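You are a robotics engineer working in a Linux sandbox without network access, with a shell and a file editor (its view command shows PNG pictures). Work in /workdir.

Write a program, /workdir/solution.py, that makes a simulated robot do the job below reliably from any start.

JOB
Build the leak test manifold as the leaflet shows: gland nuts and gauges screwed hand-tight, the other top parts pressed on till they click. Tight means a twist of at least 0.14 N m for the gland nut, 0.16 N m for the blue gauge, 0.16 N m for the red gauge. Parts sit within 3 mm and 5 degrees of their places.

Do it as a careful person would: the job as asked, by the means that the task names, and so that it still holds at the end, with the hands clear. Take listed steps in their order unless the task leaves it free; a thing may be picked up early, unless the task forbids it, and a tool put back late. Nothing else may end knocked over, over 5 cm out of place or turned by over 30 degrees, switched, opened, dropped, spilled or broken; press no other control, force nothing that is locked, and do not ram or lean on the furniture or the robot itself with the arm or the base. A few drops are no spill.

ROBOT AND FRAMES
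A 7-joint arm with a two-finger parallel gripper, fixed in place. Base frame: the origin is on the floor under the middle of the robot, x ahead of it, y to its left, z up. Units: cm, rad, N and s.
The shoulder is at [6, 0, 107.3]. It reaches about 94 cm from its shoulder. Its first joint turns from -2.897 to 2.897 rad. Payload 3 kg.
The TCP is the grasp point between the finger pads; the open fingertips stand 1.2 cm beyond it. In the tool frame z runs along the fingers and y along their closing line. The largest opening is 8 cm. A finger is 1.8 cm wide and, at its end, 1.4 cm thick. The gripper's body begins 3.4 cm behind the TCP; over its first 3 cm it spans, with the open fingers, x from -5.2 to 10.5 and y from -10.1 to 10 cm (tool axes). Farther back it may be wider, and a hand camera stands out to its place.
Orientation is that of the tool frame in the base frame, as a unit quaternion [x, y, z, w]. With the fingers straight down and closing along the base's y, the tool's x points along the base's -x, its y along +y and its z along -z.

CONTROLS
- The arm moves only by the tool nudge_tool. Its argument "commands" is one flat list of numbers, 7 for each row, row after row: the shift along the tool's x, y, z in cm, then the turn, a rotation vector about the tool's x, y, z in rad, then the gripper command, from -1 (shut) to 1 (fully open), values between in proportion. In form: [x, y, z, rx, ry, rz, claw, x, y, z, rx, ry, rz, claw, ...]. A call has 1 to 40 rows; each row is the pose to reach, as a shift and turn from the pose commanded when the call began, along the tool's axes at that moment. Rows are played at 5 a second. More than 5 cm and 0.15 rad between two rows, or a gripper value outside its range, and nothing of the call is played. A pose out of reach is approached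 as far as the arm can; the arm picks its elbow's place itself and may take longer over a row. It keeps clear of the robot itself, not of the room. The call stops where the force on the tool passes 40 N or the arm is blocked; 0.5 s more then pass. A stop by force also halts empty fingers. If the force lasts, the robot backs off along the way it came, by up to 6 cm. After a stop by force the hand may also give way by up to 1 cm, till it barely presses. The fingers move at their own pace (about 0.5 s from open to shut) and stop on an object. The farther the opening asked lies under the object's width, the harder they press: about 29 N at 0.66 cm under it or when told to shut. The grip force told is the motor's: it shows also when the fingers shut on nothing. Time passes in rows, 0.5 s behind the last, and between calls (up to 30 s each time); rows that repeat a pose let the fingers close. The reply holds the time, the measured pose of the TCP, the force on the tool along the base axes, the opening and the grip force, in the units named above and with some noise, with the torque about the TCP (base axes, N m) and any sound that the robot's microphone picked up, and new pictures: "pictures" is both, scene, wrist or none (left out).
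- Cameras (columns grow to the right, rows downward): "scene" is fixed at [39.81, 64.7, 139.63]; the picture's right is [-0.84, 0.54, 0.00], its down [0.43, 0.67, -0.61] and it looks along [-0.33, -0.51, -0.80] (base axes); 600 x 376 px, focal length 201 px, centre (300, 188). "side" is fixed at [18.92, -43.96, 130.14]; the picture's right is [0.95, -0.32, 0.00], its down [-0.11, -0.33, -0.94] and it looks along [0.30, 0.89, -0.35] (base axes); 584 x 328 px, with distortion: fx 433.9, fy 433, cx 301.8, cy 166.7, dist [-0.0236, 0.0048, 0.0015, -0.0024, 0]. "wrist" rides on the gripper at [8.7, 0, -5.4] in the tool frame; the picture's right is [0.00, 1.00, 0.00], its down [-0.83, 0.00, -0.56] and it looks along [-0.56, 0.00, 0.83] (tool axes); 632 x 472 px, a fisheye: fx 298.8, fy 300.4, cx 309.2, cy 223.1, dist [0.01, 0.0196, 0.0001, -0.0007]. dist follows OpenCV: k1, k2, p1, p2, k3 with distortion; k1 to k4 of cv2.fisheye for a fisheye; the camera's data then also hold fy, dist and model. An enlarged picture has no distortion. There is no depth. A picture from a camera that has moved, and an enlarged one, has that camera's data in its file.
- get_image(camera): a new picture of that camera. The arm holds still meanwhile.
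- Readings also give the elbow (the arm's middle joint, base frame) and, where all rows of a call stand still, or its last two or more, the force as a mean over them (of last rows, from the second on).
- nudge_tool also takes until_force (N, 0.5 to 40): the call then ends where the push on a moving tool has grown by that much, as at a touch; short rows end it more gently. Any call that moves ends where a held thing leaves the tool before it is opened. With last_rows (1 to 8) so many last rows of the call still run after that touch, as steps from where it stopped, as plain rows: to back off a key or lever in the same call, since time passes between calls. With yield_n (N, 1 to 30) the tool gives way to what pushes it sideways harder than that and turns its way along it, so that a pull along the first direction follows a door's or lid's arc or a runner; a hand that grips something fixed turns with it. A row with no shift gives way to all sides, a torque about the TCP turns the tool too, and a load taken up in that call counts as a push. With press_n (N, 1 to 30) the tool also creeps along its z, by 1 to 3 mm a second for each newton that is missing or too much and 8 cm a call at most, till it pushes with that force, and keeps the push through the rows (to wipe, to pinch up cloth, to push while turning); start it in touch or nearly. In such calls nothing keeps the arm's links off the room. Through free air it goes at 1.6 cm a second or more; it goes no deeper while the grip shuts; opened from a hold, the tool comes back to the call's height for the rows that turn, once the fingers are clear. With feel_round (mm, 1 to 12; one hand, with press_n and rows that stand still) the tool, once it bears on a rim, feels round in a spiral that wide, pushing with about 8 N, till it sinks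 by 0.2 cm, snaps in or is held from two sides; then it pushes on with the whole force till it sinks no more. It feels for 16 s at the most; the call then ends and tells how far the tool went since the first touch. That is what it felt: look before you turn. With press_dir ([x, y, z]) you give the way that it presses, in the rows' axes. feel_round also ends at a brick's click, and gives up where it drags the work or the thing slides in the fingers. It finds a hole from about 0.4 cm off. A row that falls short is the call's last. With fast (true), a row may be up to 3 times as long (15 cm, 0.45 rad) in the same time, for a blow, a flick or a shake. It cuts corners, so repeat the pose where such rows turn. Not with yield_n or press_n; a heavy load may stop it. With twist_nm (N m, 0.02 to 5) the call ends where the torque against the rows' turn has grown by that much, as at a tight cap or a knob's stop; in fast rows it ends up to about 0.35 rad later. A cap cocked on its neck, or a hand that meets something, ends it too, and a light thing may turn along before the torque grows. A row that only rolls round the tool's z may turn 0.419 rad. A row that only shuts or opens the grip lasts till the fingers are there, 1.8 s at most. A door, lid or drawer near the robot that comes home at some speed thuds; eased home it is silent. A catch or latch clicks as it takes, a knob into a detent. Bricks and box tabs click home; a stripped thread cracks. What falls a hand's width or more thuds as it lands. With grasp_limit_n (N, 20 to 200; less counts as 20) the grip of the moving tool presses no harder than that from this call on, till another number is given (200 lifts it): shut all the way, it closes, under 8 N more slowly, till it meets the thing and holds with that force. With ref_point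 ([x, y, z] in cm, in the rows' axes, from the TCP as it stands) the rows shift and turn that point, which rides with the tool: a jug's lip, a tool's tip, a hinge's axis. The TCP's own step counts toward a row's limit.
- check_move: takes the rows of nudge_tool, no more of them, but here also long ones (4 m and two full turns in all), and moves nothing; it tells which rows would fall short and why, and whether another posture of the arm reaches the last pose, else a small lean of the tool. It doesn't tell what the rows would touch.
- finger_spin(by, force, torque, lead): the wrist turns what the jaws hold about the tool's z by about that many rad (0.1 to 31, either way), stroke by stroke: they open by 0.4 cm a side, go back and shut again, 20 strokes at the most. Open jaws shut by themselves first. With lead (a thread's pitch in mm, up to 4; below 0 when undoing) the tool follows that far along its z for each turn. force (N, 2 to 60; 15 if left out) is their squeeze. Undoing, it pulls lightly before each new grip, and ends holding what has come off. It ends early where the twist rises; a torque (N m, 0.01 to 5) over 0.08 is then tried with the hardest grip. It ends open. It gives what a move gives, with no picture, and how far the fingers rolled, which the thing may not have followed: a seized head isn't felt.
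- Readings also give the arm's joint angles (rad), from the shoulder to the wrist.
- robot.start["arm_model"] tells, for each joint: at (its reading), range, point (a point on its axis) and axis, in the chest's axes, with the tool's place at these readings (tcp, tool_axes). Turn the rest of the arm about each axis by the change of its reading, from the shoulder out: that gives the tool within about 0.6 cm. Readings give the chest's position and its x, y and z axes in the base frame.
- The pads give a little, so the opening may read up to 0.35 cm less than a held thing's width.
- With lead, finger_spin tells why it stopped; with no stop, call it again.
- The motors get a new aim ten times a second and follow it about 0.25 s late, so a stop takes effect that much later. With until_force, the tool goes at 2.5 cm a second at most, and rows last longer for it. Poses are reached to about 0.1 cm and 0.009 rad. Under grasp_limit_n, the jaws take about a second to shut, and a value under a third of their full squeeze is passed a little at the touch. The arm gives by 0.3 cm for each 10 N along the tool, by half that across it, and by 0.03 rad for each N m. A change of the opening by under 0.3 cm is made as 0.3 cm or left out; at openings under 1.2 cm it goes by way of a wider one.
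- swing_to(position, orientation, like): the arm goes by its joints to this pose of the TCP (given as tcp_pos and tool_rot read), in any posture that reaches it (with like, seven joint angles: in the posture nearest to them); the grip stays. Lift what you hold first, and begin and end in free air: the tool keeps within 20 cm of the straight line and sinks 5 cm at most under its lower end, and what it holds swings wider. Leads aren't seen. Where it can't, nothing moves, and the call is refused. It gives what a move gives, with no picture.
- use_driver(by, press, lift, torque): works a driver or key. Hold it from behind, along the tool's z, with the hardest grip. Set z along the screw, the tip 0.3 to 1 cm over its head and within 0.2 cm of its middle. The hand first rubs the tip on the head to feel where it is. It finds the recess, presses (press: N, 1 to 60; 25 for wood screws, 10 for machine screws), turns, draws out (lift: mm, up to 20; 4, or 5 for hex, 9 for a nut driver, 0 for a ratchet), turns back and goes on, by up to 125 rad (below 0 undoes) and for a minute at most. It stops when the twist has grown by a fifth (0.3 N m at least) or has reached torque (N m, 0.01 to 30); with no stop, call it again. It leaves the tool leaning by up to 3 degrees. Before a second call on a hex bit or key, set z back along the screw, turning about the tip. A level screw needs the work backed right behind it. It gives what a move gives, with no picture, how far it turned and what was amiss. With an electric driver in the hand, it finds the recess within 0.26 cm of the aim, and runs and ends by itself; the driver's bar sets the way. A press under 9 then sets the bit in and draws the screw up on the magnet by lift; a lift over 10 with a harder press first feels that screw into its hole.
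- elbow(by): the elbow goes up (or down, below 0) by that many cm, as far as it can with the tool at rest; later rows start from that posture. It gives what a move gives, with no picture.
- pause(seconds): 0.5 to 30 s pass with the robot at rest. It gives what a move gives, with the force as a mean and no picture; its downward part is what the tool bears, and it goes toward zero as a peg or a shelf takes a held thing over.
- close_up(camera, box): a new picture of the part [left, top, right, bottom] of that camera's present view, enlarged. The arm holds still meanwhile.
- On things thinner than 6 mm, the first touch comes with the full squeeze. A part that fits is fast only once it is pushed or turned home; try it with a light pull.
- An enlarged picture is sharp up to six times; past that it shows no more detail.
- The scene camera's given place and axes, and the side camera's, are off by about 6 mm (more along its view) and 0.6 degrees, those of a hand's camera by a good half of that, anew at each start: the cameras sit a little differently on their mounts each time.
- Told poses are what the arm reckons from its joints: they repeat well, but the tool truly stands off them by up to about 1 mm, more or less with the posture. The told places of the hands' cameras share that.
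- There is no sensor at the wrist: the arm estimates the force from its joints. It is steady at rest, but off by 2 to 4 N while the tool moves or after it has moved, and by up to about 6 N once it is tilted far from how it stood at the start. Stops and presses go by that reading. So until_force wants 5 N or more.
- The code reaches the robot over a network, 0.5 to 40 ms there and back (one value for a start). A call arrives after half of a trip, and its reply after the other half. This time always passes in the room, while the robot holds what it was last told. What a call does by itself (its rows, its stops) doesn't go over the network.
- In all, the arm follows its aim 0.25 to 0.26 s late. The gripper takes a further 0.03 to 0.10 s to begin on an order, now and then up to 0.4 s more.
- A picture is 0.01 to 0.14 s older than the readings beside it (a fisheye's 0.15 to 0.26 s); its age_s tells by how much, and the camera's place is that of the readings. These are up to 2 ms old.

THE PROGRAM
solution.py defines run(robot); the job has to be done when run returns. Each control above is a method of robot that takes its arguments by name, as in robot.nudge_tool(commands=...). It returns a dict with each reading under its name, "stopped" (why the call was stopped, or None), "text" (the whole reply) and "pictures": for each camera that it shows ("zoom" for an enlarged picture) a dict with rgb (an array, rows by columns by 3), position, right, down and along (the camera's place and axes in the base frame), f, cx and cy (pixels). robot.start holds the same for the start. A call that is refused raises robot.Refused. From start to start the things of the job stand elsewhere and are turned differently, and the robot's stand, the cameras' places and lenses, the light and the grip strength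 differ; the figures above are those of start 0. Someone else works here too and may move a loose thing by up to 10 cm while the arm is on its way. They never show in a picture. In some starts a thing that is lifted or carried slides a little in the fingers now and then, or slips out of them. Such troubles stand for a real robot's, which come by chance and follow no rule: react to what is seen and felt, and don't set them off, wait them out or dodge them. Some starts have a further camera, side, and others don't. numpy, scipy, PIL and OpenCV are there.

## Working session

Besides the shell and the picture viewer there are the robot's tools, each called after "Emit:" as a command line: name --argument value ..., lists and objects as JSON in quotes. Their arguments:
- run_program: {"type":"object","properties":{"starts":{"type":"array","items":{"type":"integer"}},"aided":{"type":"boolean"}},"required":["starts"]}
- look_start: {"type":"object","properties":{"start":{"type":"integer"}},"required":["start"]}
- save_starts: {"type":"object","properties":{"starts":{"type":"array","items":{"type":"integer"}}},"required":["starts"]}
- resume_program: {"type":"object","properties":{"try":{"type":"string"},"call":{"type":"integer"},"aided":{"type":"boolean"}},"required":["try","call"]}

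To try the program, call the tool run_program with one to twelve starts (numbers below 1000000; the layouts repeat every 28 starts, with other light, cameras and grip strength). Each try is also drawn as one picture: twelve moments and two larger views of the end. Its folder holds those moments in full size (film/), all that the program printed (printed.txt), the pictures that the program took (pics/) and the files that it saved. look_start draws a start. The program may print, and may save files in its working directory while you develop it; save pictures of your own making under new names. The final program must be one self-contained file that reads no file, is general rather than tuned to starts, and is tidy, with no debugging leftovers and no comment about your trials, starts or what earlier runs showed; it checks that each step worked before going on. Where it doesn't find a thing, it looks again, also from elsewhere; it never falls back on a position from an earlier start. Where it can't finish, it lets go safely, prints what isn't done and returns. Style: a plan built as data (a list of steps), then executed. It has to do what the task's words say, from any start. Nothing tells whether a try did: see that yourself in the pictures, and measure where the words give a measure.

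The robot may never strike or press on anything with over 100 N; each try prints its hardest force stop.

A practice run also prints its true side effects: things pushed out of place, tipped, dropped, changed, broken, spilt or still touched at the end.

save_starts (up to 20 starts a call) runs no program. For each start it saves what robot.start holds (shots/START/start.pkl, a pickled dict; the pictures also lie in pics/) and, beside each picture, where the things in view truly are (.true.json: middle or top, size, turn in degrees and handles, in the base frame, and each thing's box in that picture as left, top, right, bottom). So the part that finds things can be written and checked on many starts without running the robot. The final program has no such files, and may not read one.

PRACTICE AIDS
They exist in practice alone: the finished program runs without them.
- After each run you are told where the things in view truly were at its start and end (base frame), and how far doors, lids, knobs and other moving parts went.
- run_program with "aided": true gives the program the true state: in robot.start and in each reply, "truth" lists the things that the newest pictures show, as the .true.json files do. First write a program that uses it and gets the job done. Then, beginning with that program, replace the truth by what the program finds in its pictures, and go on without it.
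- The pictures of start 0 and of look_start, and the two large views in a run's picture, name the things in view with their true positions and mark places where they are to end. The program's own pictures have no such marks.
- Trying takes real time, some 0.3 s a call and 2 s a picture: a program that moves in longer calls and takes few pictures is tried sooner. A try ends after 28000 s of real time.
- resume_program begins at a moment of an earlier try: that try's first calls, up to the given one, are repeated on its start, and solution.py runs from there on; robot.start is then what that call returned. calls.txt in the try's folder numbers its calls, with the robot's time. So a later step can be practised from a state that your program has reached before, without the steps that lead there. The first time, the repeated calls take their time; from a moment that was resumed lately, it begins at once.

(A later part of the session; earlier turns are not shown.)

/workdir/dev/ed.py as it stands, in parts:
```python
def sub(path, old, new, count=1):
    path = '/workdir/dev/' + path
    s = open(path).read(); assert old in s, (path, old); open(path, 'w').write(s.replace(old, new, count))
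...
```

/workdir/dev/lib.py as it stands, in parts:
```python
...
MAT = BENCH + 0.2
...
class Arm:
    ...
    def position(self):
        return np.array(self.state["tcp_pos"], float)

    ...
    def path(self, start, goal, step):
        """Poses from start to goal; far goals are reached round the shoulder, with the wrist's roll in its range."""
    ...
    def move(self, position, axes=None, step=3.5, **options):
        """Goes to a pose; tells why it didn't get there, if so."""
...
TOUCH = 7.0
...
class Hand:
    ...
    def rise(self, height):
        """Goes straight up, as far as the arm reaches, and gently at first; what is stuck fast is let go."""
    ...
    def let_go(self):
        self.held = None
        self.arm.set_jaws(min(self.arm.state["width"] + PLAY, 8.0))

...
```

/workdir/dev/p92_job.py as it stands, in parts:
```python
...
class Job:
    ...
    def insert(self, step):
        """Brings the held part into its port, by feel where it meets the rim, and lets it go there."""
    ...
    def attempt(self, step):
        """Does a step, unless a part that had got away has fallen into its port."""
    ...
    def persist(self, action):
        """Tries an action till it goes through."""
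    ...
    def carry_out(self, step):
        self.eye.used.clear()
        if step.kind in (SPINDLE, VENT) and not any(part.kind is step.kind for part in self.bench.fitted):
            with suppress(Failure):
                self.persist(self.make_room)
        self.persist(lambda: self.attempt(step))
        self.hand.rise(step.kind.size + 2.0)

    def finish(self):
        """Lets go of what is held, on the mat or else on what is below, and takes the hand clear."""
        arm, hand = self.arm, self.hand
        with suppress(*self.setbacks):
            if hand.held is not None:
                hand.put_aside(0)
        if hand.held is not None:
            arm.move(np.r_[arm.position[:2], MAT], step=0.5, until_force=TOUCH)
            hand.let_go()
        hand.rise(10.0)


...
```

```bash
cd /workdir && cat dev/p0_geometry.py dev/p1_arm.py dev/p2_find.py dev/p3_room.py
```

```text
import re
from collections import namedtuple
from contextlib import suppress
from copy import copy
from functools import cached_property, lru_cache
from itertools import chain, product

import cv2
import numpy as np
from scipy.optimize import least_squares
from scipy.spatial.transform import Rotation

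UP = np.array([0.0, 0.0, 1.0])
LEVEL = np.eye(3)[:2]
BENCH = 84.0
MAT = BENCH + 0.2
PLATE = MAT + 4.4
TIP = 1.2


def unit(v):
    v = np.asarray(v, float)
    return v / np.maximum(np.linalg.norm(v, axis=-1, keepdims=True), 1e-9)


def dot(a, b):
    return np.sum(a * b, axis=-1)


def turn(vector):
    """Rotation matrix of a rotation vector."""
    return Rotation.from_rotvec(vector).as_matrix()


def heading(angle):
    return np.array([np.cos(angle), np.sin(angle), 0.0])


def wrap(angle, period=2 * np.pi):
    return (angle + period / 2) % period - period / 2


def angle_between(a, b):
    return np.arccos(np.clip(dot(unit(a), unit(b)), -1.0, 1.0))


def swing(a, b):
    """The shortest rotation vector that takes direction a to direction b."""
    return unit(np.cross(a, b)) * angle_between(a, b)


def axes_along(axis):
    """Axes of which the third is this one and the second is level."""
    side = unit(np.cross(UP, axis) + [0.0, 1e-6, 0.0])
    return np.stack([np.cross(side, axis), side, axis], -1)


def turn_size(a, b):
    """The angle between two orientations."""
    return np.arccos(np.clip((np.sum(a * b, axis=(-1, -2)) - 1) / 2, -1.0, 1.0))


def hand_down(yaw, lean=0.0):
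    """Tool axes with the camera looking toward yaw; lean > 0 lifts the camera's side."""
    c, s = np.cos(yaw), np.sin(yaw)
    return np.array([[-c, -s, 0.0], [-s, c, 0.0], [0.0, 0.0, -1.0]]) @ turn([0.0, lean, 0.0])


class View:
    """A picture with its camera; mount corrects the told place of the hand's camera."""

    def __init__(self, picture, mount=None):
        self.picture = picture
        self.rgb = picture["rgb"]
        self.set_mount(np.zeros(6) if mount is None else mount)

    def set_mount(self, mount):
        told = np.array([self.picture[k] for k in ("right", "down", "along")], float).T
        self.mount = mount
        self.origin = np.asarray(self.picture["position"], float) + told @ mount[:3]
        self.axes = told @ turn(mount[3:])

    @cached_property
    def shade(self):
        return cv2.GaussianBlur(self.rgb.astype(np.float32) + 12, (0, 0), 0.8)

    def pixel(self, point):
        """The size of a pixel at this point."""
        return max((point - self.origin) @ self.axes[:, 2], 1.0) / self.picture["f"]

    def shrunk(self, factor):
        size = np.maximum(np.round(np.array(self.rgb.shape[1::-1]) * min(factor, 1.0)), 2).astype(int)
        kx, ky = size / self.rgb.shape[1::-1]
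        pic = self.picture
        return View(dict(pic, rgb=cv2.resize(self.rgb, tuple(size), interpolation=cv2.INTER_AREA),
                         f=pic["f"] * kx, fy=pic.get("fy", pic["f"]) * ky,
                         cx=(pic["cx"] + 0.5) * kx - 0.5, cy=(pic["cy"] + 0.5) * ky - 0.5), self.mount)

    def slide(self, point, pixel, ways):
        """The point moved along two ways till it is seen at this pixel."""
        for _ in range(4):
            seen = self.project(point + np.vstack([np.zeros(3), 0.01 * ways]))
            point = point + np.linalg.lstsq((seen[1:] - seen[0]).T / 0.01, pixel - seen[0], rcond=None)[0] @ ways
        return point

    def project(self, points):
        pic = self.picture
        q = (np.asarray(points, float) - self.origin) @ self.axes
        depth = np.maximum(q[..., 2], 1e-3)
        x, y = q[..., 0] / depth, q[..., 1] / depth
        r2 = x * x + y * y
        if pic.get("model") == "fisheye":
            r = np.sqrt(r2) + 1e-9
            t = np.arctan(r)
            scale = t * np.polyval([*pic["dist"][::-1], 1.0], t * t) / r
            x, y = x * scale, y * scale
        elif "dist" in pic:
            k1, k2, p1, p2, k3 = pic["dist"]
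            scale = np.polyval([k3, k2, k1, 1.0], np.minimum(r2, 2.0))
            x, y = (x * scale + 2 * p1 * x * y + p2 * (r2 + 2 * x * x),
                    y * scale + p1 * (r2 + 2 * y * y) + 2 * p2 * x * y)
        return np.stack([x * pic["f"] + pic["cx"], y * pic.get("fy", pic["f"]) + pic["cy"]], -1)

    def sees(self, points, margin=1.0):
        pixels = self.project(points)
        size = np.array(self.rgb.shape[1::-1])
        ahead = unit(points - self.origin) @ self.axes[:, 2] > 0.35
        return ahead & np.all((pixels > margin) & (pixels < size - 1 - margin), axis=-1)


class Frame:
    """A place and a turn about the vertical."""

    def __init__(self, place, yaw):
        self.place, self.yaw, self.axes = np.array(place, float), yaw, turn(yaw * UP)

    def at(self, points):
        return self.place + np.asarray(points, float) @ self.axes.T

    def local(self, points):
        return (points - self.place) @ self.axes

    def moved(self, change):
        return Frame(self.place + [change[0], change[1], 0.0], self.yaw + change[2])


class Arm:
    """The robot's moves, given as poses of the TCP in the base frame."""

    def __init__(self, robot):
        self.robot = robot
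        self.state = robot.start
        self.opening, self.clicked = 8.0, False
        self.mount = np.zeros(6)
        model = robot.start["arm_model"]
        points, axes = np.array(model["point"]), np.array(model["axis"])
        tool = np.array(model["tool_axes"]).T
        self.shoulder = points[0] + robot.start["chest position"]
        self.upper = np.linalg.norm(points[3] - points[1])
        self.fore = np.linalg.norm(points[4] - points[3])
        self.fore_skew = angle_between(points[4] - points[3], axes[4])
        wrist = (points[5] - model["tcp"]) @ tool
        self.hand_length, self.wrist_offset = -wrist[2], np.hypot(wrist[0], wrist[1])
        self.roll_zero = wrap(model["at"][6] - np.arctan2(-wrist[1], wrist[0]))
        self.ranges = np.array(model["range"])
        self.lens = robot.start["pictures"]["wrist"]
        camera = View(self.lens)
        self.camera_at = (camera.origin - self.position) @ tool
        self.camera_axes = tool.T @ camera.axes

    @property
    def position(self):
        return np.array(self.state["tcp_pos"], float)

    @property
    def axes(self):
        return Rotation.from_quat(self.state["tool_rot"]).as_matrix()

    def posture(self, position, axes):
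        """Elbow-up posture for poses: elbow, wrist, stretch left, the wrist's bend, its forward part and its roll."""
        z = axes[..., 2]
        toward = unit((position - self.shoulder) * [1, 1, 0])
        fore_axis = unit(toward - UP)
        for _ in range(5):
            # A wrist that is nearly straight stays untwisted, as the elbow takes over the sideways lean.
            straight = 1.2 * np.clip(1 - angle_between(fore_axis, z) / 0.9, 0, 1)[..., None]
            lead = fore_axis + straight * np.cross(z, np.cross(UP, toward))
            back = -unit(lead - dot(lead, z)[..., None] * z)
            wrist = position - self.hand_length * z + self.wrist_offset * back
            span = np.linalg.norm(wrist - self.shoulder, axis=-1)
            out = unit(wrist - self.shoulder)
            over = unit(UP - out[..., 2:] * out)
            cosine = (span ** 2 + self.fore ** 2 - self.upper ** 2) / (2 * span * self.fore)
            dip = np.arccos(np.clip(cosine, -1.0, 1.0))[..., None]
            elbow = wrist - self.fore * (np.cos(dip) * out - np.sin(dip) * over)
            fore_axis = np.cos(dip + self.fore_skew) * out - np.sin(dip + self.fore_skew) * over
        roll = self.roll_zero + np.arctan2(-dot(back, axes[..., 1]), dot(back, axes[..., 0]))
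        middle, side = self.ranges[6].mean(), np.cross(out, over)
        forward, sideways = dot(z, np.cross(fore_axis, side)), dot(z, side)
        return dict(elbow=elbow, wrist=wrist, stretch=self.upper + self.fore - span, span=span,
                    bend=angle_between(fore_axis, z), forward=forward + 0.3 * np.abs(sideways),
                    roll=middle + wrap(roll - middle))

    def strain(self, positions, axes):
        """How near poses are to the arm's limits: 0 at ease, infinite beyond them."""
        pose, (low, high) = self.posture(positions, axes), self.ranges[6]
        room = np.stack([(pose["stretch"] - 1.0) / 4, (pose["span"] - 21) / 8, (pose["forward"] + 0.2) / 0.6,
                         (2.25 - pose["bend"]) / 0.3, (pose["roll"] - low + 0.3) / 0.8,
                         (high + 0.3 - pose["roll"]) / 0.8], -1)
        return np.where(room.min(-1) < 0, np.inf, (np.clip(1 - room, 0, 1) ** 2).sum(-1))

    def path(self, start, goal, step):
        """Poses from start to goal; far goals are reached round the shoulder, with the wrist's roll in its range."""
        (p0, r0), (p1, r1) = start, goal
        lean = swing(r0[:, 2], r1[:, 2])
        rest = (turn(lean) @ r0).T @ r1
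        spin = np.arctan2(rest[1, 0], rest[0, 0])
        a, b = p0 - self.shoulder, p1 - self.shoulder
        sweep = wrap(np.arctan2(b[1], b[0]) - np.arctan2(a[1], a[0]))
        roll, reading = self.posture(p0, r0)["roll"], self.state["joint angles"][6]
        if abs(wrap(roll - reading)) < 0.8:
            roll = reading + wrap(roll - reading)
        if turn_size(r0, r1) > 0.3 or abs(sweep) > 0.3:
            spin += 2 * np.pi * np.round((self.posture(p1, r1)["roll"] - roll - sweep - spin) / (2 * np.pi))
        length = max(np.linalg.norm(b - a), abs(sweep) * max(np.hypot(*a[:2]), np.hypot(*b[:2])))
        count = int(np.ceil(max(length / step, np.hypot(np.linalg.norm(lean), spin) / 0.105, 1)))
        poses = []
        for t in np.arange(1, count + 1) / count:
            p = p0 + t * (p1 - p0)
            if abs(sweep) > 0.3:
                radius = (1 - t) * np.hypot(*a[:2]) + t * np.hypot(*b[:2])
                p[:2] = (self.shoulder + radius * heading(np.arctan2(a[1], a[0]) + t * sweep))[:2]
            poses.append((p, turn(t * lean) @ r0 @ turn([0.0, 0.0, t * spin])))
        return poses

    def note(self, reply):
        self.state, heard = reply, str(reply.get("heard"))
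        self.clicked = (self.clicked or "snap" in heard) and "pop" not in heard
        return reply["stopped"]

    def play(self, poses, **options):
        """Goes through these poses; tells why it stopped, if it did."""
        p0, r0 = self.position, self.axes
        rows = [[*((p - p0) @ r0), *Rotation.from_matrix(r0.T @ r).as_rotvec(), self.opening / 4 - 1] for p, r in poses]
        return self.note(self.robot.nudge_tool(commands=np.ravel(rows).tolist(), **options))

    def stay(self, rows, **options):
        return self.play([(self.position, self.axes)] * rows, **options)

    def move(self, position, axes=None, step=3.5, **options):
        """Goes to a pose; tells why it didn't get there, if so."""
        goal, misses = (position, self.axes if axes is None else axes), 0
        while misses < 3:
            poses = self.path((self.position, self.axes), goal, step)
            rows = (poses + poses[-1:])[:28]
            if self.play(rows, **options):
                return self.state["stopped"]
            if np.linalg.norm(self.position - rows[-1][0]) > 0.6 or turn_size(self.axes, rows[-1][1]) > 0.04:
                misses += 1
            elif len(poses) < 28:
                return None
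        return "the arm fell short"

    def settle(self, position, axes):
        """Takes out what is left of the way to a pose."""
        for _ in range(3):
            if np.linalg.norm(self.position - position) > 0.04 or turn_size(self.axes, axes) > 0.01:
                self.move(position, axes, 1.0)

    def set_jaws(self, opening):
        """Gives the opening that the fingers have reached."""
        self.opening = opening
        self.stay(3, grasp_limit_n=40)
        return self.state["width"]

    def lift_elbow(self):
        return self.note(self.robot.elbow(by=10))

    def spin(self, angle, pitch, torque):
        """Turns what is between the fingers along a thread; gives how far they have turned, and why they stopped."""
        turned, stopped = 0.0, None
        for _ in range(6):
            if not stopped and turned < abs(angle) - 0.5:
                by = np.sign(angle) * min(abs(angle) - turned, 25.0)
                stopped = self.note(self.robot.finger_spin(by=by, lead=np.sign(angle) * pitch, torque=torque))
                self.opening, turned = self.state["width"], turned + abs(self.state["fingers rolled"])
        return turned, stopped

    def camera(self):
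        """The hand's camera where it is told to be now, without a picture."""
        axes = self.axes @ self.camera_axes
        return View(dict(self.lens, position=self.position + self.axes @ self.camera_at,
                         right=axes[:, 0], down=axes[:, 1], along=axes[:, 2]), self.mount)

    def look(self):
        return View(self.robot.get_image(camera="wrist")["pictures"]["wrist"], self.mount)

    def zoom(self, points):
        """An enlarged picture that holds these points."""
        lens = self.camera()
        pixels = lens.project(points).reshape(-1, 2)
        size = np.array(self.lens["rgb"].shape[1::-1])
        half = np.clip(np.ptp(pixels, axis=0).max() / 2 + 7, size[0] / 12, size[1] / 2 - 1)
        middle = np.clip((pixels.min(0) + pixels.max(0)) / 2, half, size - half)
        box = [int(round(v)) for v in (*(middle - half), *(middle + half))]
        picture = self.robot.close_up(camera="wrist", box=box)["pictures"]["zoom"]
        return View(dict(picture, lens=lens.picture), self.mount)


def sample(image, pixels):
    """An image's values at an array of pixel positions."""
    flat = np.clip(pixels.reshape(-1, 2), -9, 9999).astype(np.float32)
    padded = np.resize(flat, (len(flat) // 1024 + 1, 1024, 2))
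    values = cv2.remap(image, padded, None, cv2.INTER_LINEAR, borderMode=cv2.BORDER_REPLICATE)
    return values.reshape(-1, *image.shape[2:])[:len(flat)].reshape(pixels.shape[:-1] + image.shape[2:])


def band(value, low, high, soft):
    """1 between low and high, fading to 0 over soft."""
    return np.clip(np.minimum(value - low, high - value) / soft + 1.0, 0.0, 1.0)


def colour_classes(rgb):
    """How much each pixel looks like each material."""
    hue, sat, val = np.moveaxis(cv2.cvtColor(rgb.astype(np.float32) / 255, cv2.COLOR_RGB2HSV), -1, 0)
    hue = np.where(hue > 300, hue - 360, hue)
    return dict(mat=band(hue, 2, 28, 8) * band(sat, 0.22, 0.6, 0.1) * band(val, 0.1, 0.55, 0.1),
                wood=band(hue, 22, 42, 6) * band(sat, 0.28, 0.62, 0.1) * band(val, 0.6, 1, 0.12),
                blue=band(hue, 195, 235, 15) * band(sat, 0.6, 1, 0.2) * band(val, 0.1, 1, 0.05),
                plain=band(sat, 0, 0.2, 0.12))


def ground_grid(centre, half, step, height):
    ticks = np.arange(-half, half + step / 2, step)
    x, y = np.meshgrid(centre[0] + ticks, centre[1] + ticks, indexing="ij")
    return np.stack([x, y, np.full_like(x, height)], -1)


def box_kernel(half, yaw, step, size):
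    grid = ground_grid((0, 0), size, step, 0) @ turn([0, 0, yaw])
    return (band(grid[..., 0], -half[0], half[0], step) * band(grid[..., 1], -half[1], half[1], step)).astype(np.float32)


def spot_manifold(views, centre, half, step):
    """The place that looks most like a grey block with a blue foot on the brown mat: score, place, yaw."""
    grid = ground_grid(centre, half, step, BENCH + 2.0)
    maps = []
    for view in views:
        seen = view.sees(grid)
        classes = colour_classes(sample(view.rgb, view.project(grid)))
        maps.append({name: (value * seen).astype(np.float32) for name, value in classes.items()})
    best = (-np.inf, None, None)
    for yaw in np.arange(0, np.pi, step / 12):
        inner, foot, outer = (box_kernel(h, yaw, step, 24) for h in ((11.5, 3.5), (15.5, 7.0), (21.0, 11.0)))
        inner, foot, outer = (k / k.sum() for k in (inner, foot - inner, outer - foot))
        score = 0.0
        for m in maps:
            plate, blue, mat = (cv2.filter2D(image, -1, kernel, borderType=cv2.BORDER_CONSTANT) for image, kernel in (
                (m["plain"] + m["blue"] / 2 - m["mat"] - m["wood"], inner), (m["blue"], foot), (m["mat"], outer)))
            score = score + np.maximum(plate, 0) * np.sqrt(np.clip(blue, 0, 0.25)) * np.maximum(mat, 0)
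        at = np.unravel_index(score.argmax(), score.shape)
        best = max(best, (score[at], grid[at], yaw), key=lambda found: found[0])
    return best


class Solid:
    """A box with three half sizes, or a cylinder round its third axis with two."""

    def __init__(self, centre, axes, half):
        self.centre, self.axes, self.half = np.asarray(centre, float), axes, np.asarray(half, float)
        self.extent = np.abs(axes) @ self.half[[0, -2, -1]]

    def skin(self, margin=0.0):
        """Points on the solid's edges, grown by a margin."""
        half = self.half + margin
        if len(half) == 2:
            points = np.vstack([circle(UP * side * half[1], half[0], 16)[:, 0] for side in (-1, 1)])
        else:
            points = lattice(*np.c_[-half, half], 6.0)
        return self.centre + points @ self.axes.T

    def inside(self, points):
        """How far points are within a level box's outline, seen from above."""
        return (self.half[:2] - np.abs((points - self.centre) @ self.axes)[..., :2]).min(-1)

    def gap(self, points):
        q = np.abs((points - self.centre) @ self.axes)
        if len(self.half) == 2:
            q = np.stack([np.hypot(q[..., 0], q[..., 1]), q[..., 2]], -1)
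        q = q - self.half
        return np.linalg.norm(np.maximum(q, 0), axis=-1) + np.minimum(q.max(-1), 0)


def gap_to(solids, points, cap=3.0):
    """Each point's distance to the nearest solid, counted up to cap."""
    flat = points.reshape(-1, 3)
    gaps = np.full(len(flat), cap)
    x, y, z = np.ascontiguousarray(flat.T)
    firsts, lasts = (np.array([solid.centre + way * (solid.extent + cap) for solid in solids]) for way in (-1, 1))
    for k in np.flatnonzero(np.all((firsts < [x.max(), y.max(), z.max()]) & (lasts > [x.min(), y.min(), z.min()]), 1)):
        first, last = firsts[k], lasts[k]
        near = np.flatnonzero((z < last[2]) & (x > first[0]) & (x < last[0]) & (y > first[1]) & (y < last[1]))
        if len(near):
            gaps[near] = np.minimum(gaps[near], solids[k].gap(flat[near]))
    return gaps.reshape(points.shape[:-1])


def lattice(xs, ys, zs, step):
    """Points on the faces of a box."""
    ticks = [np.linspace(a, b, int(np.ceil(abs(b - a) / step)) + 1) for a, b in (xs, ys, zs)]
    points = np.stack(np.meshgrid(*ticks), -1).reshape(-1, 3)
    return points[np.any(np.isclose(points, points.min(0)) | np.isclose(points, points.max(0)), axis=1)]


HAND_BODY = np.vstack([lattice((-2.2, 2.2), (-10.2, 10.2), (-3.4, -3.4), 0.9),
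                       lattice((-2.8, 2.8), (-10.2, 10.2), (-10.5, -6.0), 2.8),
                       lattice((-5.2, -2.9), (-3.0, 3.0), (-4.7, -4.7), 1.2),
                       lattice((-5.2, -5.2), (-3.0, 3.0), (-8.5, -6.0), 1.5),
                       lattice((-1.3, 1.3), (-1.4, 1.4), (-1.2, 1.2), 1.4) @ turn([0, 0.59, 0]) + [9.6, 0, -6.7],
                       lattice((4.0, 7.0), (-1.4, 1.4), (-6.5, -6.5), 1.5)])
FINGER = np.vstack([lattice((-0.9, 0.9), (0.0, 1.4), (0.0, TIP), 0.6),
                    lattice((-0.9, 0.9), (0.0, 1.6), (-0.7, -0.7), 0.9),
                    lattice((-1.0, 1.0), (0.3, 2.1), (-1.5, -1.5), 1.0),
                    lattice((-1.1, 1.1), (0.8, 2.6), (-2.4, -2.4), 1.1)])
HAND_CORNERS = np.array([(-5.2, 3.0, -4.7), (2.2, 10.2, -3.4), (-2.2, 10.2, -3.4), (9.85, 1.4, -5.0), (11.35, 1.4, -7.0)])


def fingers(opening):
    """Points on the fingers, for one opening or for several."""
    one = FINGER + np.multiply.outer(opening, [[0.0, 0.5, 0.0]])
    return np.concatenate([one, one * [1, -1, 1]], -2)


def placed(points, positions, axes):
    """Points of the tool frame at each of some poses."""
    return positions[:, None] + points @ np.swapaxes(axes, 1, 2)
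```

```bash
cd /workdir && cat dev/p7_bench.py dev/p8_plan.py
```

```text
class Bench:
    """What is known of the workplace: the fixed things, the loose parts and the parts already fitted."""

    def __init__(self, steps):
        """The steps are those still to be done; lost tells where a part of a kind has last got away."""
        self.steps, self.loose, self.fitted, self.lost = list(steps), [], [], {}

    def assume(self, manifold):
        """Till it has been looked over, all the bench is taken as covered, and higher behind the manifold."""
        self.manifold = manifold
        self.ground = [Solid(self.at(0, 0, BENCH - 50), manifold.axes, (200, 200, 50))]
        self.fixed = [self.box(0, 0, (200, 200), BENCH + 10), self.box(0, 44, (200, 28), BENCH + 27)]

    def furnish(self, manifold, views):
        """Finds the mat, the rack, the leaflet and the bench's edge; what lies farther off is kept clear of."""
        self.manifold = manifold
        self.mat = find_slab(views, "mat", MAT_HALF, Frame(self.at(0, -6, BENCH), manifold.yaw))
        self.rack = find_slab(views, "white", RACK, Frame(self.at(26, 0), manifold.yaw))
        self.leaflet = find_leaflet(views, manifold)
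        self.block, self.foot = self.box(0, 0, (13.1, 5.2), PLATE), self.box(0, 0, (15.5, 5.8), MAT + 1.0)
        self.ground.append(self.mat)
        bosses = [(at, 1.03) for at in VALVES] + [(at, 0.67) for at in NIPPLES] + [(STRAINER_PORT, 1.2)]
        self.bosses = [Solid(manifold.at([u, v, 0.0]), manifold.axes, (radius, top)) for (u, v, top), radius in bosses]
        self.bolts = [self.box(u, v, (0.6, 0.6), MAT + 1.5) for u, v, _ in rectangle(14.3, 4.7)]
        unknown = [self.box(72, 0, (30, 60), BENCH + 14), self.box(0, 50, (100, 30), BENCH + 10),
                   self.box(74, 44, (30, 30), BENCH + 27)]
        self.fixed = [self.block, self.foot, self.rack, self.leaflet, *self.bosses, *self.bolts, *unknown]
        self.top = find_top(views, self.mat)

    def at(self, u, v, height=MAT):
        return self.manifold.at([u, v, height - PLATE])

    def area(self, u, v, half_u, half_v):
        return self.at(u, v) + rectangle(half_u, half_v) @ self.manifold.axes.T

    def box(self, u, v, half, top):
        """A solid from just within the bench up, along the manifold's axes."""
        height = top - BENCH + 0.1
        return Solid(self.at(u, v, top - height / 2), self.manifold.axes, (*half, height / 2))

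    def goal(self, step, height):
        """A step's part at its port, with its foot at this height over the plate."""
        return Part(step.kind, self.at(*step.port[:2], PLATE + height + step.kind.height / 2), np.eye(3))

    def fit(self, step):
        self.steps.remove(step)
        self.fitted.append(self.goal(step, step.home))

    def forget(self, part):
        self.loose = [other for other in self.loose if other is not part]

    def lacking(self, kind, strays=True):
        """How many parts of a kind are still needed and not known to lie somewhere, if need be on the manifold."""
        known = [part for part in self.loose if part.quality > 0.25 and (strays or not self.on_plate(part))]
        return sum(step.kind is kind for step in self.steps) - sum(part.kind is kind for part in known)

    def astray(self):
        """For each kind of part that may have fallen on the manifold, the next one as it would enter its port."""
        steps = {step.kind: step for step in self.steps[::-1]
                 if step.kind in self.lost and self.lacking(step.kind, strays=False) > 0}
        return [self.goal(step, step.entry) for step in steps.values()]

    def firm(self):
        """The solids of all that is fixed or fitted."""
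        return self.fixed + [solid for part in self.fitted for solid in part.solids]

    def things(self, but=None):
        """The solids of all that stands on the bench."""
        return self.firm() + [solid for part in self.loose if part is not but for solid in part.solids]

    def on_plate(self, part):
        return part.centre[2] > PLATE - 0.5 and self.block.inside(part.centre) > -0.6

    def rest(self, part, ray):
        """A part moved along a ray to where it rests; the rack has holes for the gauges' stems."""
        level = MAT if self.mat.inside(part.centre) > -0.2 else BENCH
        if self.rack.inside(part.centre) > 0:
            level = MAT + (0.7 if part.kind in GAUGES and part.tilt < 0.3 else RACK[2])
        if self.foot.inside(part.centre) > 0.1:
            level = MAT + 1.0
        return part.moved(ray * (level + part.kind.rest_height(part.tilt) - part.centre[2]))

    def perch(self, part, ray):
        """The same for a part that has fallen on the manifold: into its port, or on the plate and what it bears."""
        for goal in self.astray():
            entered = part.moved(ray * (goal.centre[2] - part.centre[2]))
            if goal.kind is part.kind and part.tilt < 0.1 and np.linalg.norm(entered.centre - goal.centre) < 0.3:
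                return entered
        rises = np.arange(0.0, 6.0, 0.1)[:, None] * ray
        return part.moved(rises[np.argmax(gap_to(self.firm(), part.skin() + rises[:, None]).min(1) > -0.15)])

    def round_parts(self, view):
        """What hides the parts beside the manifold in a picture, and what may lie behind them."""
        ground = ground_under(view)
        inside, rack = self.mat.inside(ground), cover(view, [self.rack], 0.2)
        known = [self.block, self.leaflet, *self.bolts] + [solid for part in self.fitted for solid in part.solids]
        backgrounds = [("mat", inside > -1.0), ("wood", inside < 0.7)]
        backgrounds += [(name, rack) for name in ("white", "white side", "hole")]
        backgrounds += [(name, cover(view, [self.foot], 0.2)) for name in ("paint", "blue", "black", "hole")]
        return cover(view, known, 0.2) | (self.top.inside(ground) < 0.4), backgrounds

    def round_strays(self, view):
        """The same for parts on the manifold."""
        inside = self.block.inside(ground_under(view, PLATE))
        holes = [Solid(self.manifold.at(port), np.eye(3), (0.65, 0.0)) for port in (VENT_PORT, *GAUGE_PORTS)]
        backgrounds = [("plate", inside > -0.1)]
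        backgrounds += [(name, inside < 0.25) for name in ("mat", "wood", "paint", "blue", "steel", "steel side", "black")]
        backgrounds += [(name, cover(view, self.bosses, 0.1)) for name in ("brass", "brass side", "steel", "steel side")]
        backgrounds += [(name, cover(view, holes, 0.1)) for name in ("steel", "steel side")]
        backgrounds += [(name, cover(view, part.solids, 0.15)) for part in self.fitted for name in part.kind.materials]
        return ~cover(view, [self.box(0, 0, (14.5, 6.5), PLATE + 3.0)]), backgrounds

    def update(self, view):
        """Takes in what a picture shows of the loose parts; gives the parts found in it."""
        beside, astray = Evidence(view, MAT, self.round_parts, self.rest), [goal.kind for goal in self.astray()]
        found = beside.find_parts([kind for kind in KINDS if any(step.kind is kind for step in self.steps)])
        gone = [part for part in self.loose if not self.on_plate(part) and beside.in_sight(part)]
        if astray:
            above = Evidence(view, PLATE, self.round_strays, self.perch)
            for part in found:
                if part.quality > 0.3 and self.foot.inside(part.centre) < 0:
                    above.explain(part)
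            strays = [part for part in above.find_parts(astray, True) if self.on_plate(part) and part.quality > 0.3]
            found += sorted(strays, key=lambda part: -part.quality)[:len(astray)]
            gone += [part for part in self.loose if self.on_plate(part) and above.in_sight(part)]
        for part in gone:
            part.quality *= 0.35
        kept = []
        for part in sorted(self.loose + found, key=lambda part: -part.quality):
            apart = all(np.hypot(*(part.centre - other.centre)[:2]) > 0.8 * (part.kind.radius + other.kind.radius)
                        for other in kept)
            kept += [part] * bool(apart and part.quality > 0.1)
        self.loose = kept
        return [part for part in found if part in kept]


PAD = 0.25
PLAY = 1.2
SPINS = np.array([turn(UP * k * np.pi / 12) for k in range(24)])
ROLLS = np.array([turn(UP * np.radians(half + angle)) for half in (0, 180)
                  for angle in (-60, -35, -20, -10, -5, 0, 5, 10, 20, 35, 60, 90)])
Grip = namedtuple("Grip", "met held width opening pitch cost")
Transfer = namedtuple("Transfer", "grip position axes goals cost")


@lru_cache
def grips(kind):
    """The ways to take a kind of part across its axis; pitch 0 is from the top.

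    Each has the part in the tool frame, as the fingers meet it and as they hold it.
    """
    found = []
    for pitch in np.radians(np.arange(-180, 180, 7.5)):
        axes = hand_down(0.0, pitch)
        for low, high, radius in kind.waists:
            line = UP * (np.linspace(low, high, 40)[:, None] - kind.height / 2)
            for height in np.arange(high + 0.35, low - 0.4, -0.1 if high - low < 1.3 else -0.25):
                for aside in (0.0, 0.2, 0.4, 0.55, 0.7) if abs(np.sin(pitch)) > 0.3 else (0.0,):
                    tcp = np.array([aside * np.sign(pitch), 0.0, height - kind.height / 2]) - PAD * axes[:, 2]
                    depths = 0.9 - np.abs((line - tcp) @ axes - PAD * UP).max(1)
                    length = np.mean(depths > 0) * (high - low)
                    held = Part(kind, np.zeros(3), np.eye(3)).in_tool(tcp, axes)
                    if length > 0.55 and depths.max() > 0.28 and (
                            radius > kind.radius - 0.1 or gap_to(held.solids, fingers(2 * radius + 0.3)).min() > 0.1):
                        off_middle = abs(height - 0.65 * kind.height)
                        cost = max(1.3 - length, 0) + max(0.7 - depths.max(), 0) + 0.1 * off_middle + 0.5 * abs(pitch)
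                        found.append(Grip(held, held, 2 * radius, 2 * radius + PLAY, pitch, cost))
    return found


@lru_cache
def shifting_grips(kind):
    """The same and rougher ways, which serve to shift a part: off its middle, askew and end to end."""
    found = list(grips(kind))
    for grip in grips(kind):
        if abs(grip.pitch) < 0.01:
            found += [grip._replace(met=held, held=held, cost=grip.cost + 1.0)
                      for held in (grip.held.moved([aside, 0.0, 0.0]) for aside in (-0.3, 0.3))]
        elif abs(abs(grip.pitch) - np.pi / 2) < 0.3 and abs(grip.held.centre[0]) < 0.4:
            found += [grip._replace(met=grip.held.carried(np.zeros(3), turn(skew * UP)), cost=grip.cost + 2 * abs(skew),
                                    opening=min(grip.opening + 3.5 * abs(skew), 8.0))
                      for skew in (-0.52, -0.26, 0.26, 0.52)]
        elif 0.9 < grip.pitch < 1.1 and kind is SPINDLE:
            found += [grip._replace(met=grip.held.carried(PAD * (UP - tip[:, 2]), tip), cost=grip.cost + 0.5)
                      for tip in (turn([0.0, -0.08, 0.0]), turn([0.0, -0.16, 0.0]))]
    for depth, aside, way, skew in product((0.25, 0.4, 0.55, 0.7), (-0.4, 0.0, 0.4), (-1, 1), (-0.26, -0.13, 0, 0.13, 0.26)):
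        held = Part(kind, [aside, 0.0, depth], turn([way * np.pi / 2, 0.0, 0.0]))
        found.append(Grip(held.moved(0.0, skew * UP), held, kind.height, kind.height + PLAY + 2 * abs(skew), np.pi / 2,
                          1.8 + depth + abs(aside) + 3 * abs(skew)))
    return found


@lru_cache
def righting_grips(kind):
    """The same and ways that leave a squat part a little aslant, from where it falls on its foot."""
    slant = 0.45 * np.arctan2(kind.profile[kind.profile[:, 1] == 0, 0].max(), kind.height / 2)
    return shifting_grips(kind) + [
        grip._replace(held=grip.held.moved(0.0, [0.0, np.sign(grip.pitch) * slant, 0.0]), cost=grip.cost + 1.0)
        for grip in grips(kind) if slant > 0.25 and 0.55 < abs(grip.pitch) < 1.35]


def with_drops(goals):
    """These goals, and less good ones over them from which the part falls the last bit."""
    return [Part(goal.kind, goal.centre + drop * UP, goal.axes, goal.quality - fine)
            for goal in goals for drop, fine in ((0.0, 0.0), (0.35, 2.0), (0.7, 3.0), (1.1, 4.0))]


class Planner:
    """Chooses poses and ways that the arm can take without touching anything."""

    def __init__(self, arm, bench):
        self.arm, self.bench = arm, bench

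    def tool_poses(self, holds, parts):
        """For each hold, the poses of the tool that put its part at these places, with any spin about its axis."""
        frames = np.concatenate([self.bench.manifold.axes @ SPINS if part.tilt < 0.1
                                 else axes_along(part.axes[:, 2]) @ ROLLS for part in parts])
        centres = np.repeat([part.centre for part in parts], len(SPINS), axis=0)
        axes = frames @ np.array([held.axes.T for held in holds])[:, None]
        return centres - dot(axes, np.array([held.centre for held in holds])[:, None, None]), axes

    def stance(self, positions, axes, opening):
        """The cost of the hand's lean; infinite where it leans too far or comes down on the ground."""
        up, lean = axes[..., 2, :], np.arccos(np.clip(-axes[..., 2, 2], -1, 1))
        tips = TIP * up[..., 2] - 0.9 * np.abs(up[..., 0]) - (opening / 2 + 1.4) * np.abs(up[..., 1]) - 0.1
        body = (np.stack([up[..., 0], -np.abs(up[..., 1]), up[..., 2]], -1) @ HAND_CORNERS.T).min(-1) - 0.3
        ground = np.where(self.bench.mat.inside(positions) > -1.5, MAT, BENCH)
        return np.where((lean < 1.15) & (positions[..., 2] + np.minimum(tips, body) > ground), 0.6 * lean ** 2, np.inf)

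    def room(self, positions, axes, solids):
        """How far the hand's body and the arm keep from these solids and the ground."""
        pose, z = self.arm.posture(positions, axes), axes[:, :, 2]
        solids = solids + self.bench.ground
        links = [(positions - back * z, radius) for back, radius in ((14, 5.0), (20, 6.0), (27, 7.0))]
        links += [(pose["wrist"] + share * (pose["elbow"] - pose["wrist"]), 7.0) for share in (0, 0.2, 0.4, 0.7, 1)]
        gaps = gap_to(solids, np.array([centres for centres, _ in links]), 10.0).T - [radius for _, radius in links]
        return np.minimum(gaps.min(1), gap_to(solids, placed(HAND_BODY, positions, axes), 2.0).min(1))

    def clear_poses(self, positions, axes, openings, solids, costs):
        """Yields cost and index of the poses that are in reach and can be come down to, roughly the best first."""
        fit = np.flatnonzero(np.isfinite(costs))
        costs = costs[fit] + self.arm.strain(positions[fit], axes[fit])
        order = np.argsort(costs)[:np.isfinite(costs).sum()]
        for first in range(0, len(order), 48):
            some, cost = fit[order[first:first + 48]], costs[order[first:first + 48]]
            wide, shut = (placed(fingers(np.broadcast_to(openings, len(axes))[some] - less), positions[some], axes[some])
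                          for less in (0.0, PLAY))
            gaps = gap_to(solids, np.stack([shut, wide, wide + 1.2 * UP]), 1.5).min((0, 2))
            some, cost = some[gaps > 0.08], (cost + 1.5 * (1 - gaps / 1.5) ** 4)[gaps > 0.08]
            if len(some):
                gaps = self.room(positions[some], axes[some], solids)
                yield from sorted(zip((cost + (2.0 - gaps) ** 2 / 2)[gaps > 0.3], some[gaps > 0.3]))

    def placing(self, held, goals, opening, solids, like, slack=0.0):
        """Cost and pose of the tool that best puts the held part at one of the goals, turned much like these axes."""
        positions, axes = (values[0] for values in self.tool_poses([held], goals))
        costs = self.stance(positions + slack * UP, axes, opening) + 0.15 * turn_size(axes, like)
        costs -= np.repeat([goal.quality for goal in goals], len(SPINS))
        for cost, k in self.clear_poses(positions + slack * UP, axes, opening, solids, costs):
            return cost, positions[k], axes[k]
        return None

    def transfer(self, part, goals, options, but=None, tries=6):
        """The best of these grips that can take the part where it is and leave it at one of the goals."""
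        solids, openings = self.bench.things(but or part), np.array([[grip.opening] for grip in options])
        positions, axes = self.tool_poses([grip.met for grip in options], [part])
        costs = self.stance(positions, axes, openings) + 3 * np.abs(axes[..., 2, 1])
        if part.kind is NUT:
            closing = axes[..., 1] @ part.axes
            costs += 1.5 * np.abs(wrap(np.arctan2(closing[..., 1], closing[..., 0]), np.pi / 3))
        later = self.stance(*self.tool_poses([grip.held for grip in options], goals[:4]), openings)
        later = (later - np.repeat([goal.quality for goal in goals[:4]], len(SPINS))).min(1)
        costs += (later + [grip.cost for grip in options])[:, None]
        moves, tried = [], set()
        for cost, index in self.clear_poses(positions.reshape(-1, 3), axes.reshape(-1, 3, 3),
                                            np.repeat(openings, len(SPINS)), solids, costs.ravel()):
            k, spin = divmod(index, len(SPINS))
            if k not in tried:
                tried.add(k)
                place = self.placing(options[k].held, goals, options[k].width + PLAY, solids, axes[k, spin])
                if place:
                    moves.append(Transfer(options[k], positions[k, spin], axes[k, spin], goals,
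                                          cost - later[k] + place[0]))
            if len(moves) == tries or len(tried) > 6 * tries:
                break
        return min(moves, key=lambda move: move.cost, default=None)

    def fitting(self, part, goal):
        """A transfer straight to the goal, with the part held from the top."""
        return self.transfer(part, [goal], [grip for grip in grips(part.kind) if abs(grip.pitch) < 0.01])

    def regrasping(self, part):
        """A transfer that stands the part up at a free spot, or else lays it where it can be stood up from."""
        kind, spots = part.kind, self.free_spots(part)
        if not spots:
            return None
        standing = self.standing(kind, spots)
        move = self.transfer(part, standing, righting_grips(kind))
        if move and move.cost < 5.0 or part.tilt < 1.0:
            return move
        turning = [grip for grip in righting_grips(kind) if 0.55 < abs(grip.pitch) < 1.35]
        onward = [(self.transfer(goal, standing, turning, part, 1), goal) for goal in self.lying(kind, spots)]
        lying = [Part(kind, goal.centre, goal.axes, -then.cost) for then, goal in onward
                 if then and (move is None or then.cost < move.cost - 2.0)]
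        return lying and self.transfer(part, with_drops(lying), shifting_grips(kind)) or move

    def hemmed_in(self, part, goal, fitted):
        """Whether a part will be much harder to take once these others are fitted."""
        costs = []
        for more in (fitted, []):
            bench = copy(self.bench)
            bench.fitted = self.bench.fitted + more
            bench.loose = [other for other in bench.loose if all(other.kind is not gone.kind for gone in fitted)
                           or other is part]
            planner = Planner(self.arm, bench)
            move = planner.fitting(part, goal) or planner.regrasping(part)
            costs.append(move.cost if move else 20.0)
            if costs[0] < 5.0:
                return False
        return costs[0] > costs[1] + 0.5

    def free_spots(self, part, count=6):
        """Roomy places on the mat where a part can be taken from straight above, each with its cost."""
        bench = self.bench
        grid = ground_grid(bench.mat.centre, 34.0, 1.0, MAT + 0.7).reshape(-1, 3)
        grid = grid[bench.mat.inside(grid) > part.kind.size + 1.0]
        room = gap_to(bench.things(but=part), grid, 9.0) - part.kind.radius
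        room = np.minimum(room, bench.top.inside(grid) - 3.0)
        walls = gap_to([bench.block, bench.leaflet], grid + 3 * UP, 12.0)
        strain = np.min([self.arm.strain(grid + 2 * UP, hand_down(yaw)) for yaw in (0, 2, 4)], 0)
        costs = np.maximum(5.0 - room, 0) ** 2 / 4 + (12.0 - walls) / 10 + 3 * strain
        costs += 0.01 * np.linalg.norm(grid - part.centre, axis=1) + np.where(room < 1.5, np.inf, 0.0)
        spots = []
        while len(spots) < count and np.isfinite(costs.min()):
            spots.append((grid[costs.argmin()] - 0.7 * UP, costs.min()))
            costs[np.linalg.norm(grid - spots[-1][0], axis=1) < 6.0] = np.inf
        return spots

    @staticmethod
    def standing(kind, spots):
        """Goals with a part upright at these spots; their quality ranks them."""
        return with_drops([Part(kind, spot + UP * kind.height / 2, np.eye(3), -cost) for spot, cost in spots])

    @staticmethod
    def lying(kind, spots):
        """Goals with a part on its side at the best of these spots."""
        tilt = kind.tilts[np.abs(kind.tilts - np.pi / 2).argmin()]
        return [Part(kind, spot + UP * kind.rest_height(tilt), turn(yaw * UP) @ turn([0.0, tilt, 0.0]), -cost)
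                for spot, cost in spots[:3] for yaw in np.arange(8) * np.pi / 4]

    def shoving(self, part):
        """Where the shut fingers start, how they are turned and how they go to push a part to a roomier place."""
        bench, firm, skin = self.bench, self.bench.firm(), part.skin()
        shifts = [length * heading(k * np.pi / 12) for length in (3.0, 5.0, 8.0) for k in range(24)]
        shifts.sort(key=lambda shift: 0.2 * np.linalg.norm(shift) - gap_to(bench.things(part), part.centre + shift, 6.0))
        for shift in shifts:
            steps = np.linspace(0.1, 1.0, 10)[:, None] * shift
            snag = min(gap_to(firm, skin).min(), 0.0) - gap_to(firm, skin + steps[:, None]).min()
            if snag > 0.15 or bench.top.inside(part.centre + shift) < 5.0:
                continue
            way = unit(shift)
            axes = np.array([turn(lean * heading(side)) @ hand_down(np.arctan2(way[1], way[0]) + k * np.pi / 4)
                             for lean in (0.0, 0.3, 0.6) for side in np.arange(8) * np.pi / 4 for k in range(8)])
            tips = placed(fingers(0.0), np.zeros((len(axes), 3)), axes)
            lift = max(skin[:, 2].min(), MAT) + 0.2 - tips[..., 2].min(1)
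            back = (tips @ way).max(1, where=tips[..., 2] + lift[:, None] < skin[:, 2].max() + 0.5, initial=0.0)
            starts = part.centre - way * (back + ((part.centre - skin) @ way).max() + 0.4)[:, None]
            starts[:, 2] = lift
            for _, k in self.clear_poses(starts, axes, 0.0, bench.things(), self.stance(starts, axes, 0.0)):
                way_on = starts[k] + steps, np.tile(axes[k], (len(steps), 1, 1))
                if (gap_to(firm, placed(fingers(0.0), *way_on)).min() > 0.1 and self.room(*way_on, firm).min() > 0.3
                        and np.isfinite(self.arm.strain(*way_on)).all()):
                    return starts[k], axes[k], shift
        return None

    def route(self, start, goal, load):
        """The poses to go through from start to goal: up, across and down, as low as is clear for the load's points."""
        solids = self.bench.things()
        if np.hypot(*(goal[0] - start[0])[:2]) > 3.0:
            solids.append(self.bench.box(0, 0, (200, 200), PLATE))
        lowest = min(start[0][2], goal[0][2])
        for height in lowest + np.array([0.0, 1.5, 3.0, 4.5, 6.0, 8.0, 10.0, 13.0, 17.0, 22.0, 28.0]):
            first, last = ((np.r_[p[:2], max(p[2], height)], r) for p, r in (start, goal))
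            positions, axes = (np.array(values) for values in zip(*self.arm.path(first, last, 1.0)))
            pose = self.arm.posture(positions, axes)
            if (pose["stretch"].min() > 0.5 and pose["span"].min() > 20
                    and pose["bend"].max() < 2.4 and pose["forward"].min() > -0.3
                    and gap_to(solids + self.bench.ground, placed(load, positions, axes), 1.0).min() > 0.9
                    and self.room(positions, axes, solids).min() > 1.2):
                return [first, last, goal]
        return None

    def hubs(self):
        """Easy poses high over the mat, to pass through where there is no direct way."""
        places = [self.bench.at(u, -12, height) for height in (BENCH + 18, BENCH + 28) for u in (0, -15, 15)]
        return [(place, hand_down(np.arctan2(*(place - self.arm.shoulder)[1::-1]) + 0.8)) for place in places]

    def vantage(self, points, distances, slant, yaws=np.arange(24) * np.pi / 12, but=None, shun=()):
        """The best pose for the hand's camera to see these points, from about this far off the vertical."""
        arm, middle, solids = self.arm, points.mean(0), self.bench.things()
        ways = [(0.0, 0.0)] + [(tilt, k * np.pi / 4) for tilt in (0.15, 0.3, 0.45, 0.6) for k in range(8)]
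        eyes = np.array([middle + far * (np.cos(tilt) * UP + np.sin(tilt) * heading(side))
                         for far in distances for tilt, side in ways])
        costs = np.array([abs(far - distances[0]) / 8 + 4 * abs(tilt - slant) for far in distances for tilt, _ in ways])
        if but is not None:
            targets = but.skin()[::4]
            rays = targets + np.linspace(0, 0.6, 25)[:, None, None, None] * (eyes[:, None] - targets)
            costs += 12 * (gap_to(self.bench.things(but), rays, 0.5).min(0) < 0.3).mean(1)
        for eye in shun:
            costs += 3 * (angle_between(eyes - middle, eye - middle) < 0.4)
        turns = np.array([hand_down(yaw, lean) for yaw in yaws for lean in (-0.2, 0.0, 0.2, 0.4, 0.6)])
        positions = (eyes[:, None] - turns @ arm.camera_at).reshape(-1, 3)
        axes = np.tile(turns, (len(eyes), 1, 1))
        seen = ((points - eyes[:, None])[:, None] @ (turns @ arm.camera_axes)).reshape(len(axes), -1, 3)
        across, down = (np.arctan2(seen[..., k], seen[..., 2]) for k in (0, 1))
        outside = np.max([np.abs(across) - 0.85, down - 0.17, -0.62 - down, 0 * down], (0, 2))
        costs = np.repeat(costs, len(turns)) + 15 * outside + 0.3 * np.abs(across.mean(1))
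        costs += arm.strain(positions, axes) + 0.3 * turn_size(axes, arm.axes) + 0.5 * np.abs(axes[:, 2, 0])
        order = np.argsort(costs)[:np.isfinite(costs).sum()]
        for first in range(0, len(order), 100):
            some = order[first:first + 100]
            tips = gap_to(solids + self.bench.ground, placed(fingers(8.0)[::3], positions[some], axes[some])).min(1)
            clear = some[np.minimum(tips, self.room(positions[some], axes[some], solids)) > 1.9]
            if len(clear):
                return positions[clear[0]], axes[clear[0]]
        return None
```

```bash
cd /workdir && cat dev/ed.py dev/build.sh dev/sh.py && python - <<'E'
import sys; sys.path.insert(0,'dev')
from ed import sub
sub('dev/p92_job.py', """        self.persist(lambda: self.attempt(step))
        self.hand.rise(step.kind.size + 2.0)
""", """        self.persist(lambda: self.attempt(step))
        self.persist(lambda: self.hand.rise(step.kind.size + 2.0))
""")
sub('dev/p92_job.py', """        if hand.held is not None:
            arm.move(np.r_[arm.position[:2], MAT], step=0.5, until_force=TOUCH)
            hand.let_go()
        hand.rise(10.0)
""", """        with suppress(*self.setbacks):
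            if hand.held is not None:
                arm.move(np.r_[arm.position[:2], MAT], step=0.5, until_force=TOUCH)
                hand.let_go()
            hand.rise(10.0)
""")
E
dev/build.sh dev/dbg.py
```

```text
def sub(path, old, new, count=1):
    path = '/workdir/dev/' + path
    s = open(path).read(); assert old in s, (path, old); open(path, 'w').write(s.replace(old, new, count))
def between(path, first, last, new):
    path = '/workdir/dev/' + path
    s = open(path).read(); a = s.index(first); b = s.index(last, a) if last else len(s); open(path, 'w').write(s[:a] + new + s[b:])
#!/bin/bash
cd /workdir; cat dev/p[0-9]*.py > dev/lib.py; cat dev/lib.py "$@" > solution.py; python3 -m py_compile solution.py
import sys; sys.path.insert(0,'/workdir/dev')
import pickle, cv2, numpy as np
from lib import *
from m import montage, draw
np.set_printoptions(precision=2, suppress=True, linewidth=200)
def shots(run):
    d=pickle.load(open(f'/workdir/runs/{run}/shots.pkl','rb'))
    return d
def view_of(s):
    p=dict(s['pic']); p['rgb']=cv2.imdecode(p['rgb'],1); p['lens']=dict(p['lens'],rgb=np.zeros((472,632,3),np.uint8)); return View(p,s['mount'])
def plain_rich():
    src=open('/workdir/dev/dbg.py').read(); a=src.index('def rich'); b=src.index('def state_of'); g=dict(globals()); exec(src[a:b],g); return g['rich']
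rich=plain_rich()
def bench_of(d,k):
    c=pickle.loads(d['ckpt'][k]); b=object.__new__(Bench); b.__dict__.update({k:rich(v) for k,v in c['bench'].items()}); return b,c
def arm_from(d,c=None):
    class R: start=d['start']
    a=Arm(R)
    if c: a.mount,a.opening,a.state=c['mount'],c['opening'],c['state']
    return a
def bench_at(s):
    b=object.__new__(Bench); b.__dict__.update({k:rich(v) for k,v in pickle.loads(s['bench']).items()}); return bTraceback (most recent call last):
  File "<stdin>", line 3, in <module>
  File "/workdir/dev/ed.py", line 3, in sub
    s = open(path).read(); assert old in s, (path, old); open(path, 'w').write(s.replace(old, new, count))
        ~~~~^^^^^^
FileNotFoundError: [Errno 2] No such file or directory: '/workdir/dev/dev/p92_job.py'
```

```bash
cd /workdir && python - <<'E'
import sys; sys.path.insert(0,'dev')
from ed import sub
sub('p92_job.py', """        self.persist(lambda: self.attempt(step))
        self.hand.rise(step.kind.size + 2.0)
""", """        self.persist(lambda: self.attempt(step))
        with suppress(*self.setbacks):
            self.hand.rise(step.kind.size + 2.0)
""")
sub('p92_job.py', """        if hand.held is not None:
            arm.move(np.r_[arm.position[:2], MAT], step=0.5, until_force=TOUCH)
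            hand.let_go()
        hand.rise(10.0)
""", """        with suppress(*self.setbacks):
            if hand.held is not None:
                arm.move(np.r_[arm.position[:2], MAT], step=0.5, until_force=TOUCH)
                hand.let_go()
            hand.rise(10.0)
""")
E
dev/build.sh dev/dbg.py; grep -n "suppress" dev/p92_job.py
```

```text
175:            with suppress(Failure):
178:        with suppress(*self.setbacks):
184:        with suppress(*self.setbacks):
187:        with suppress(*self.setbacks):
```

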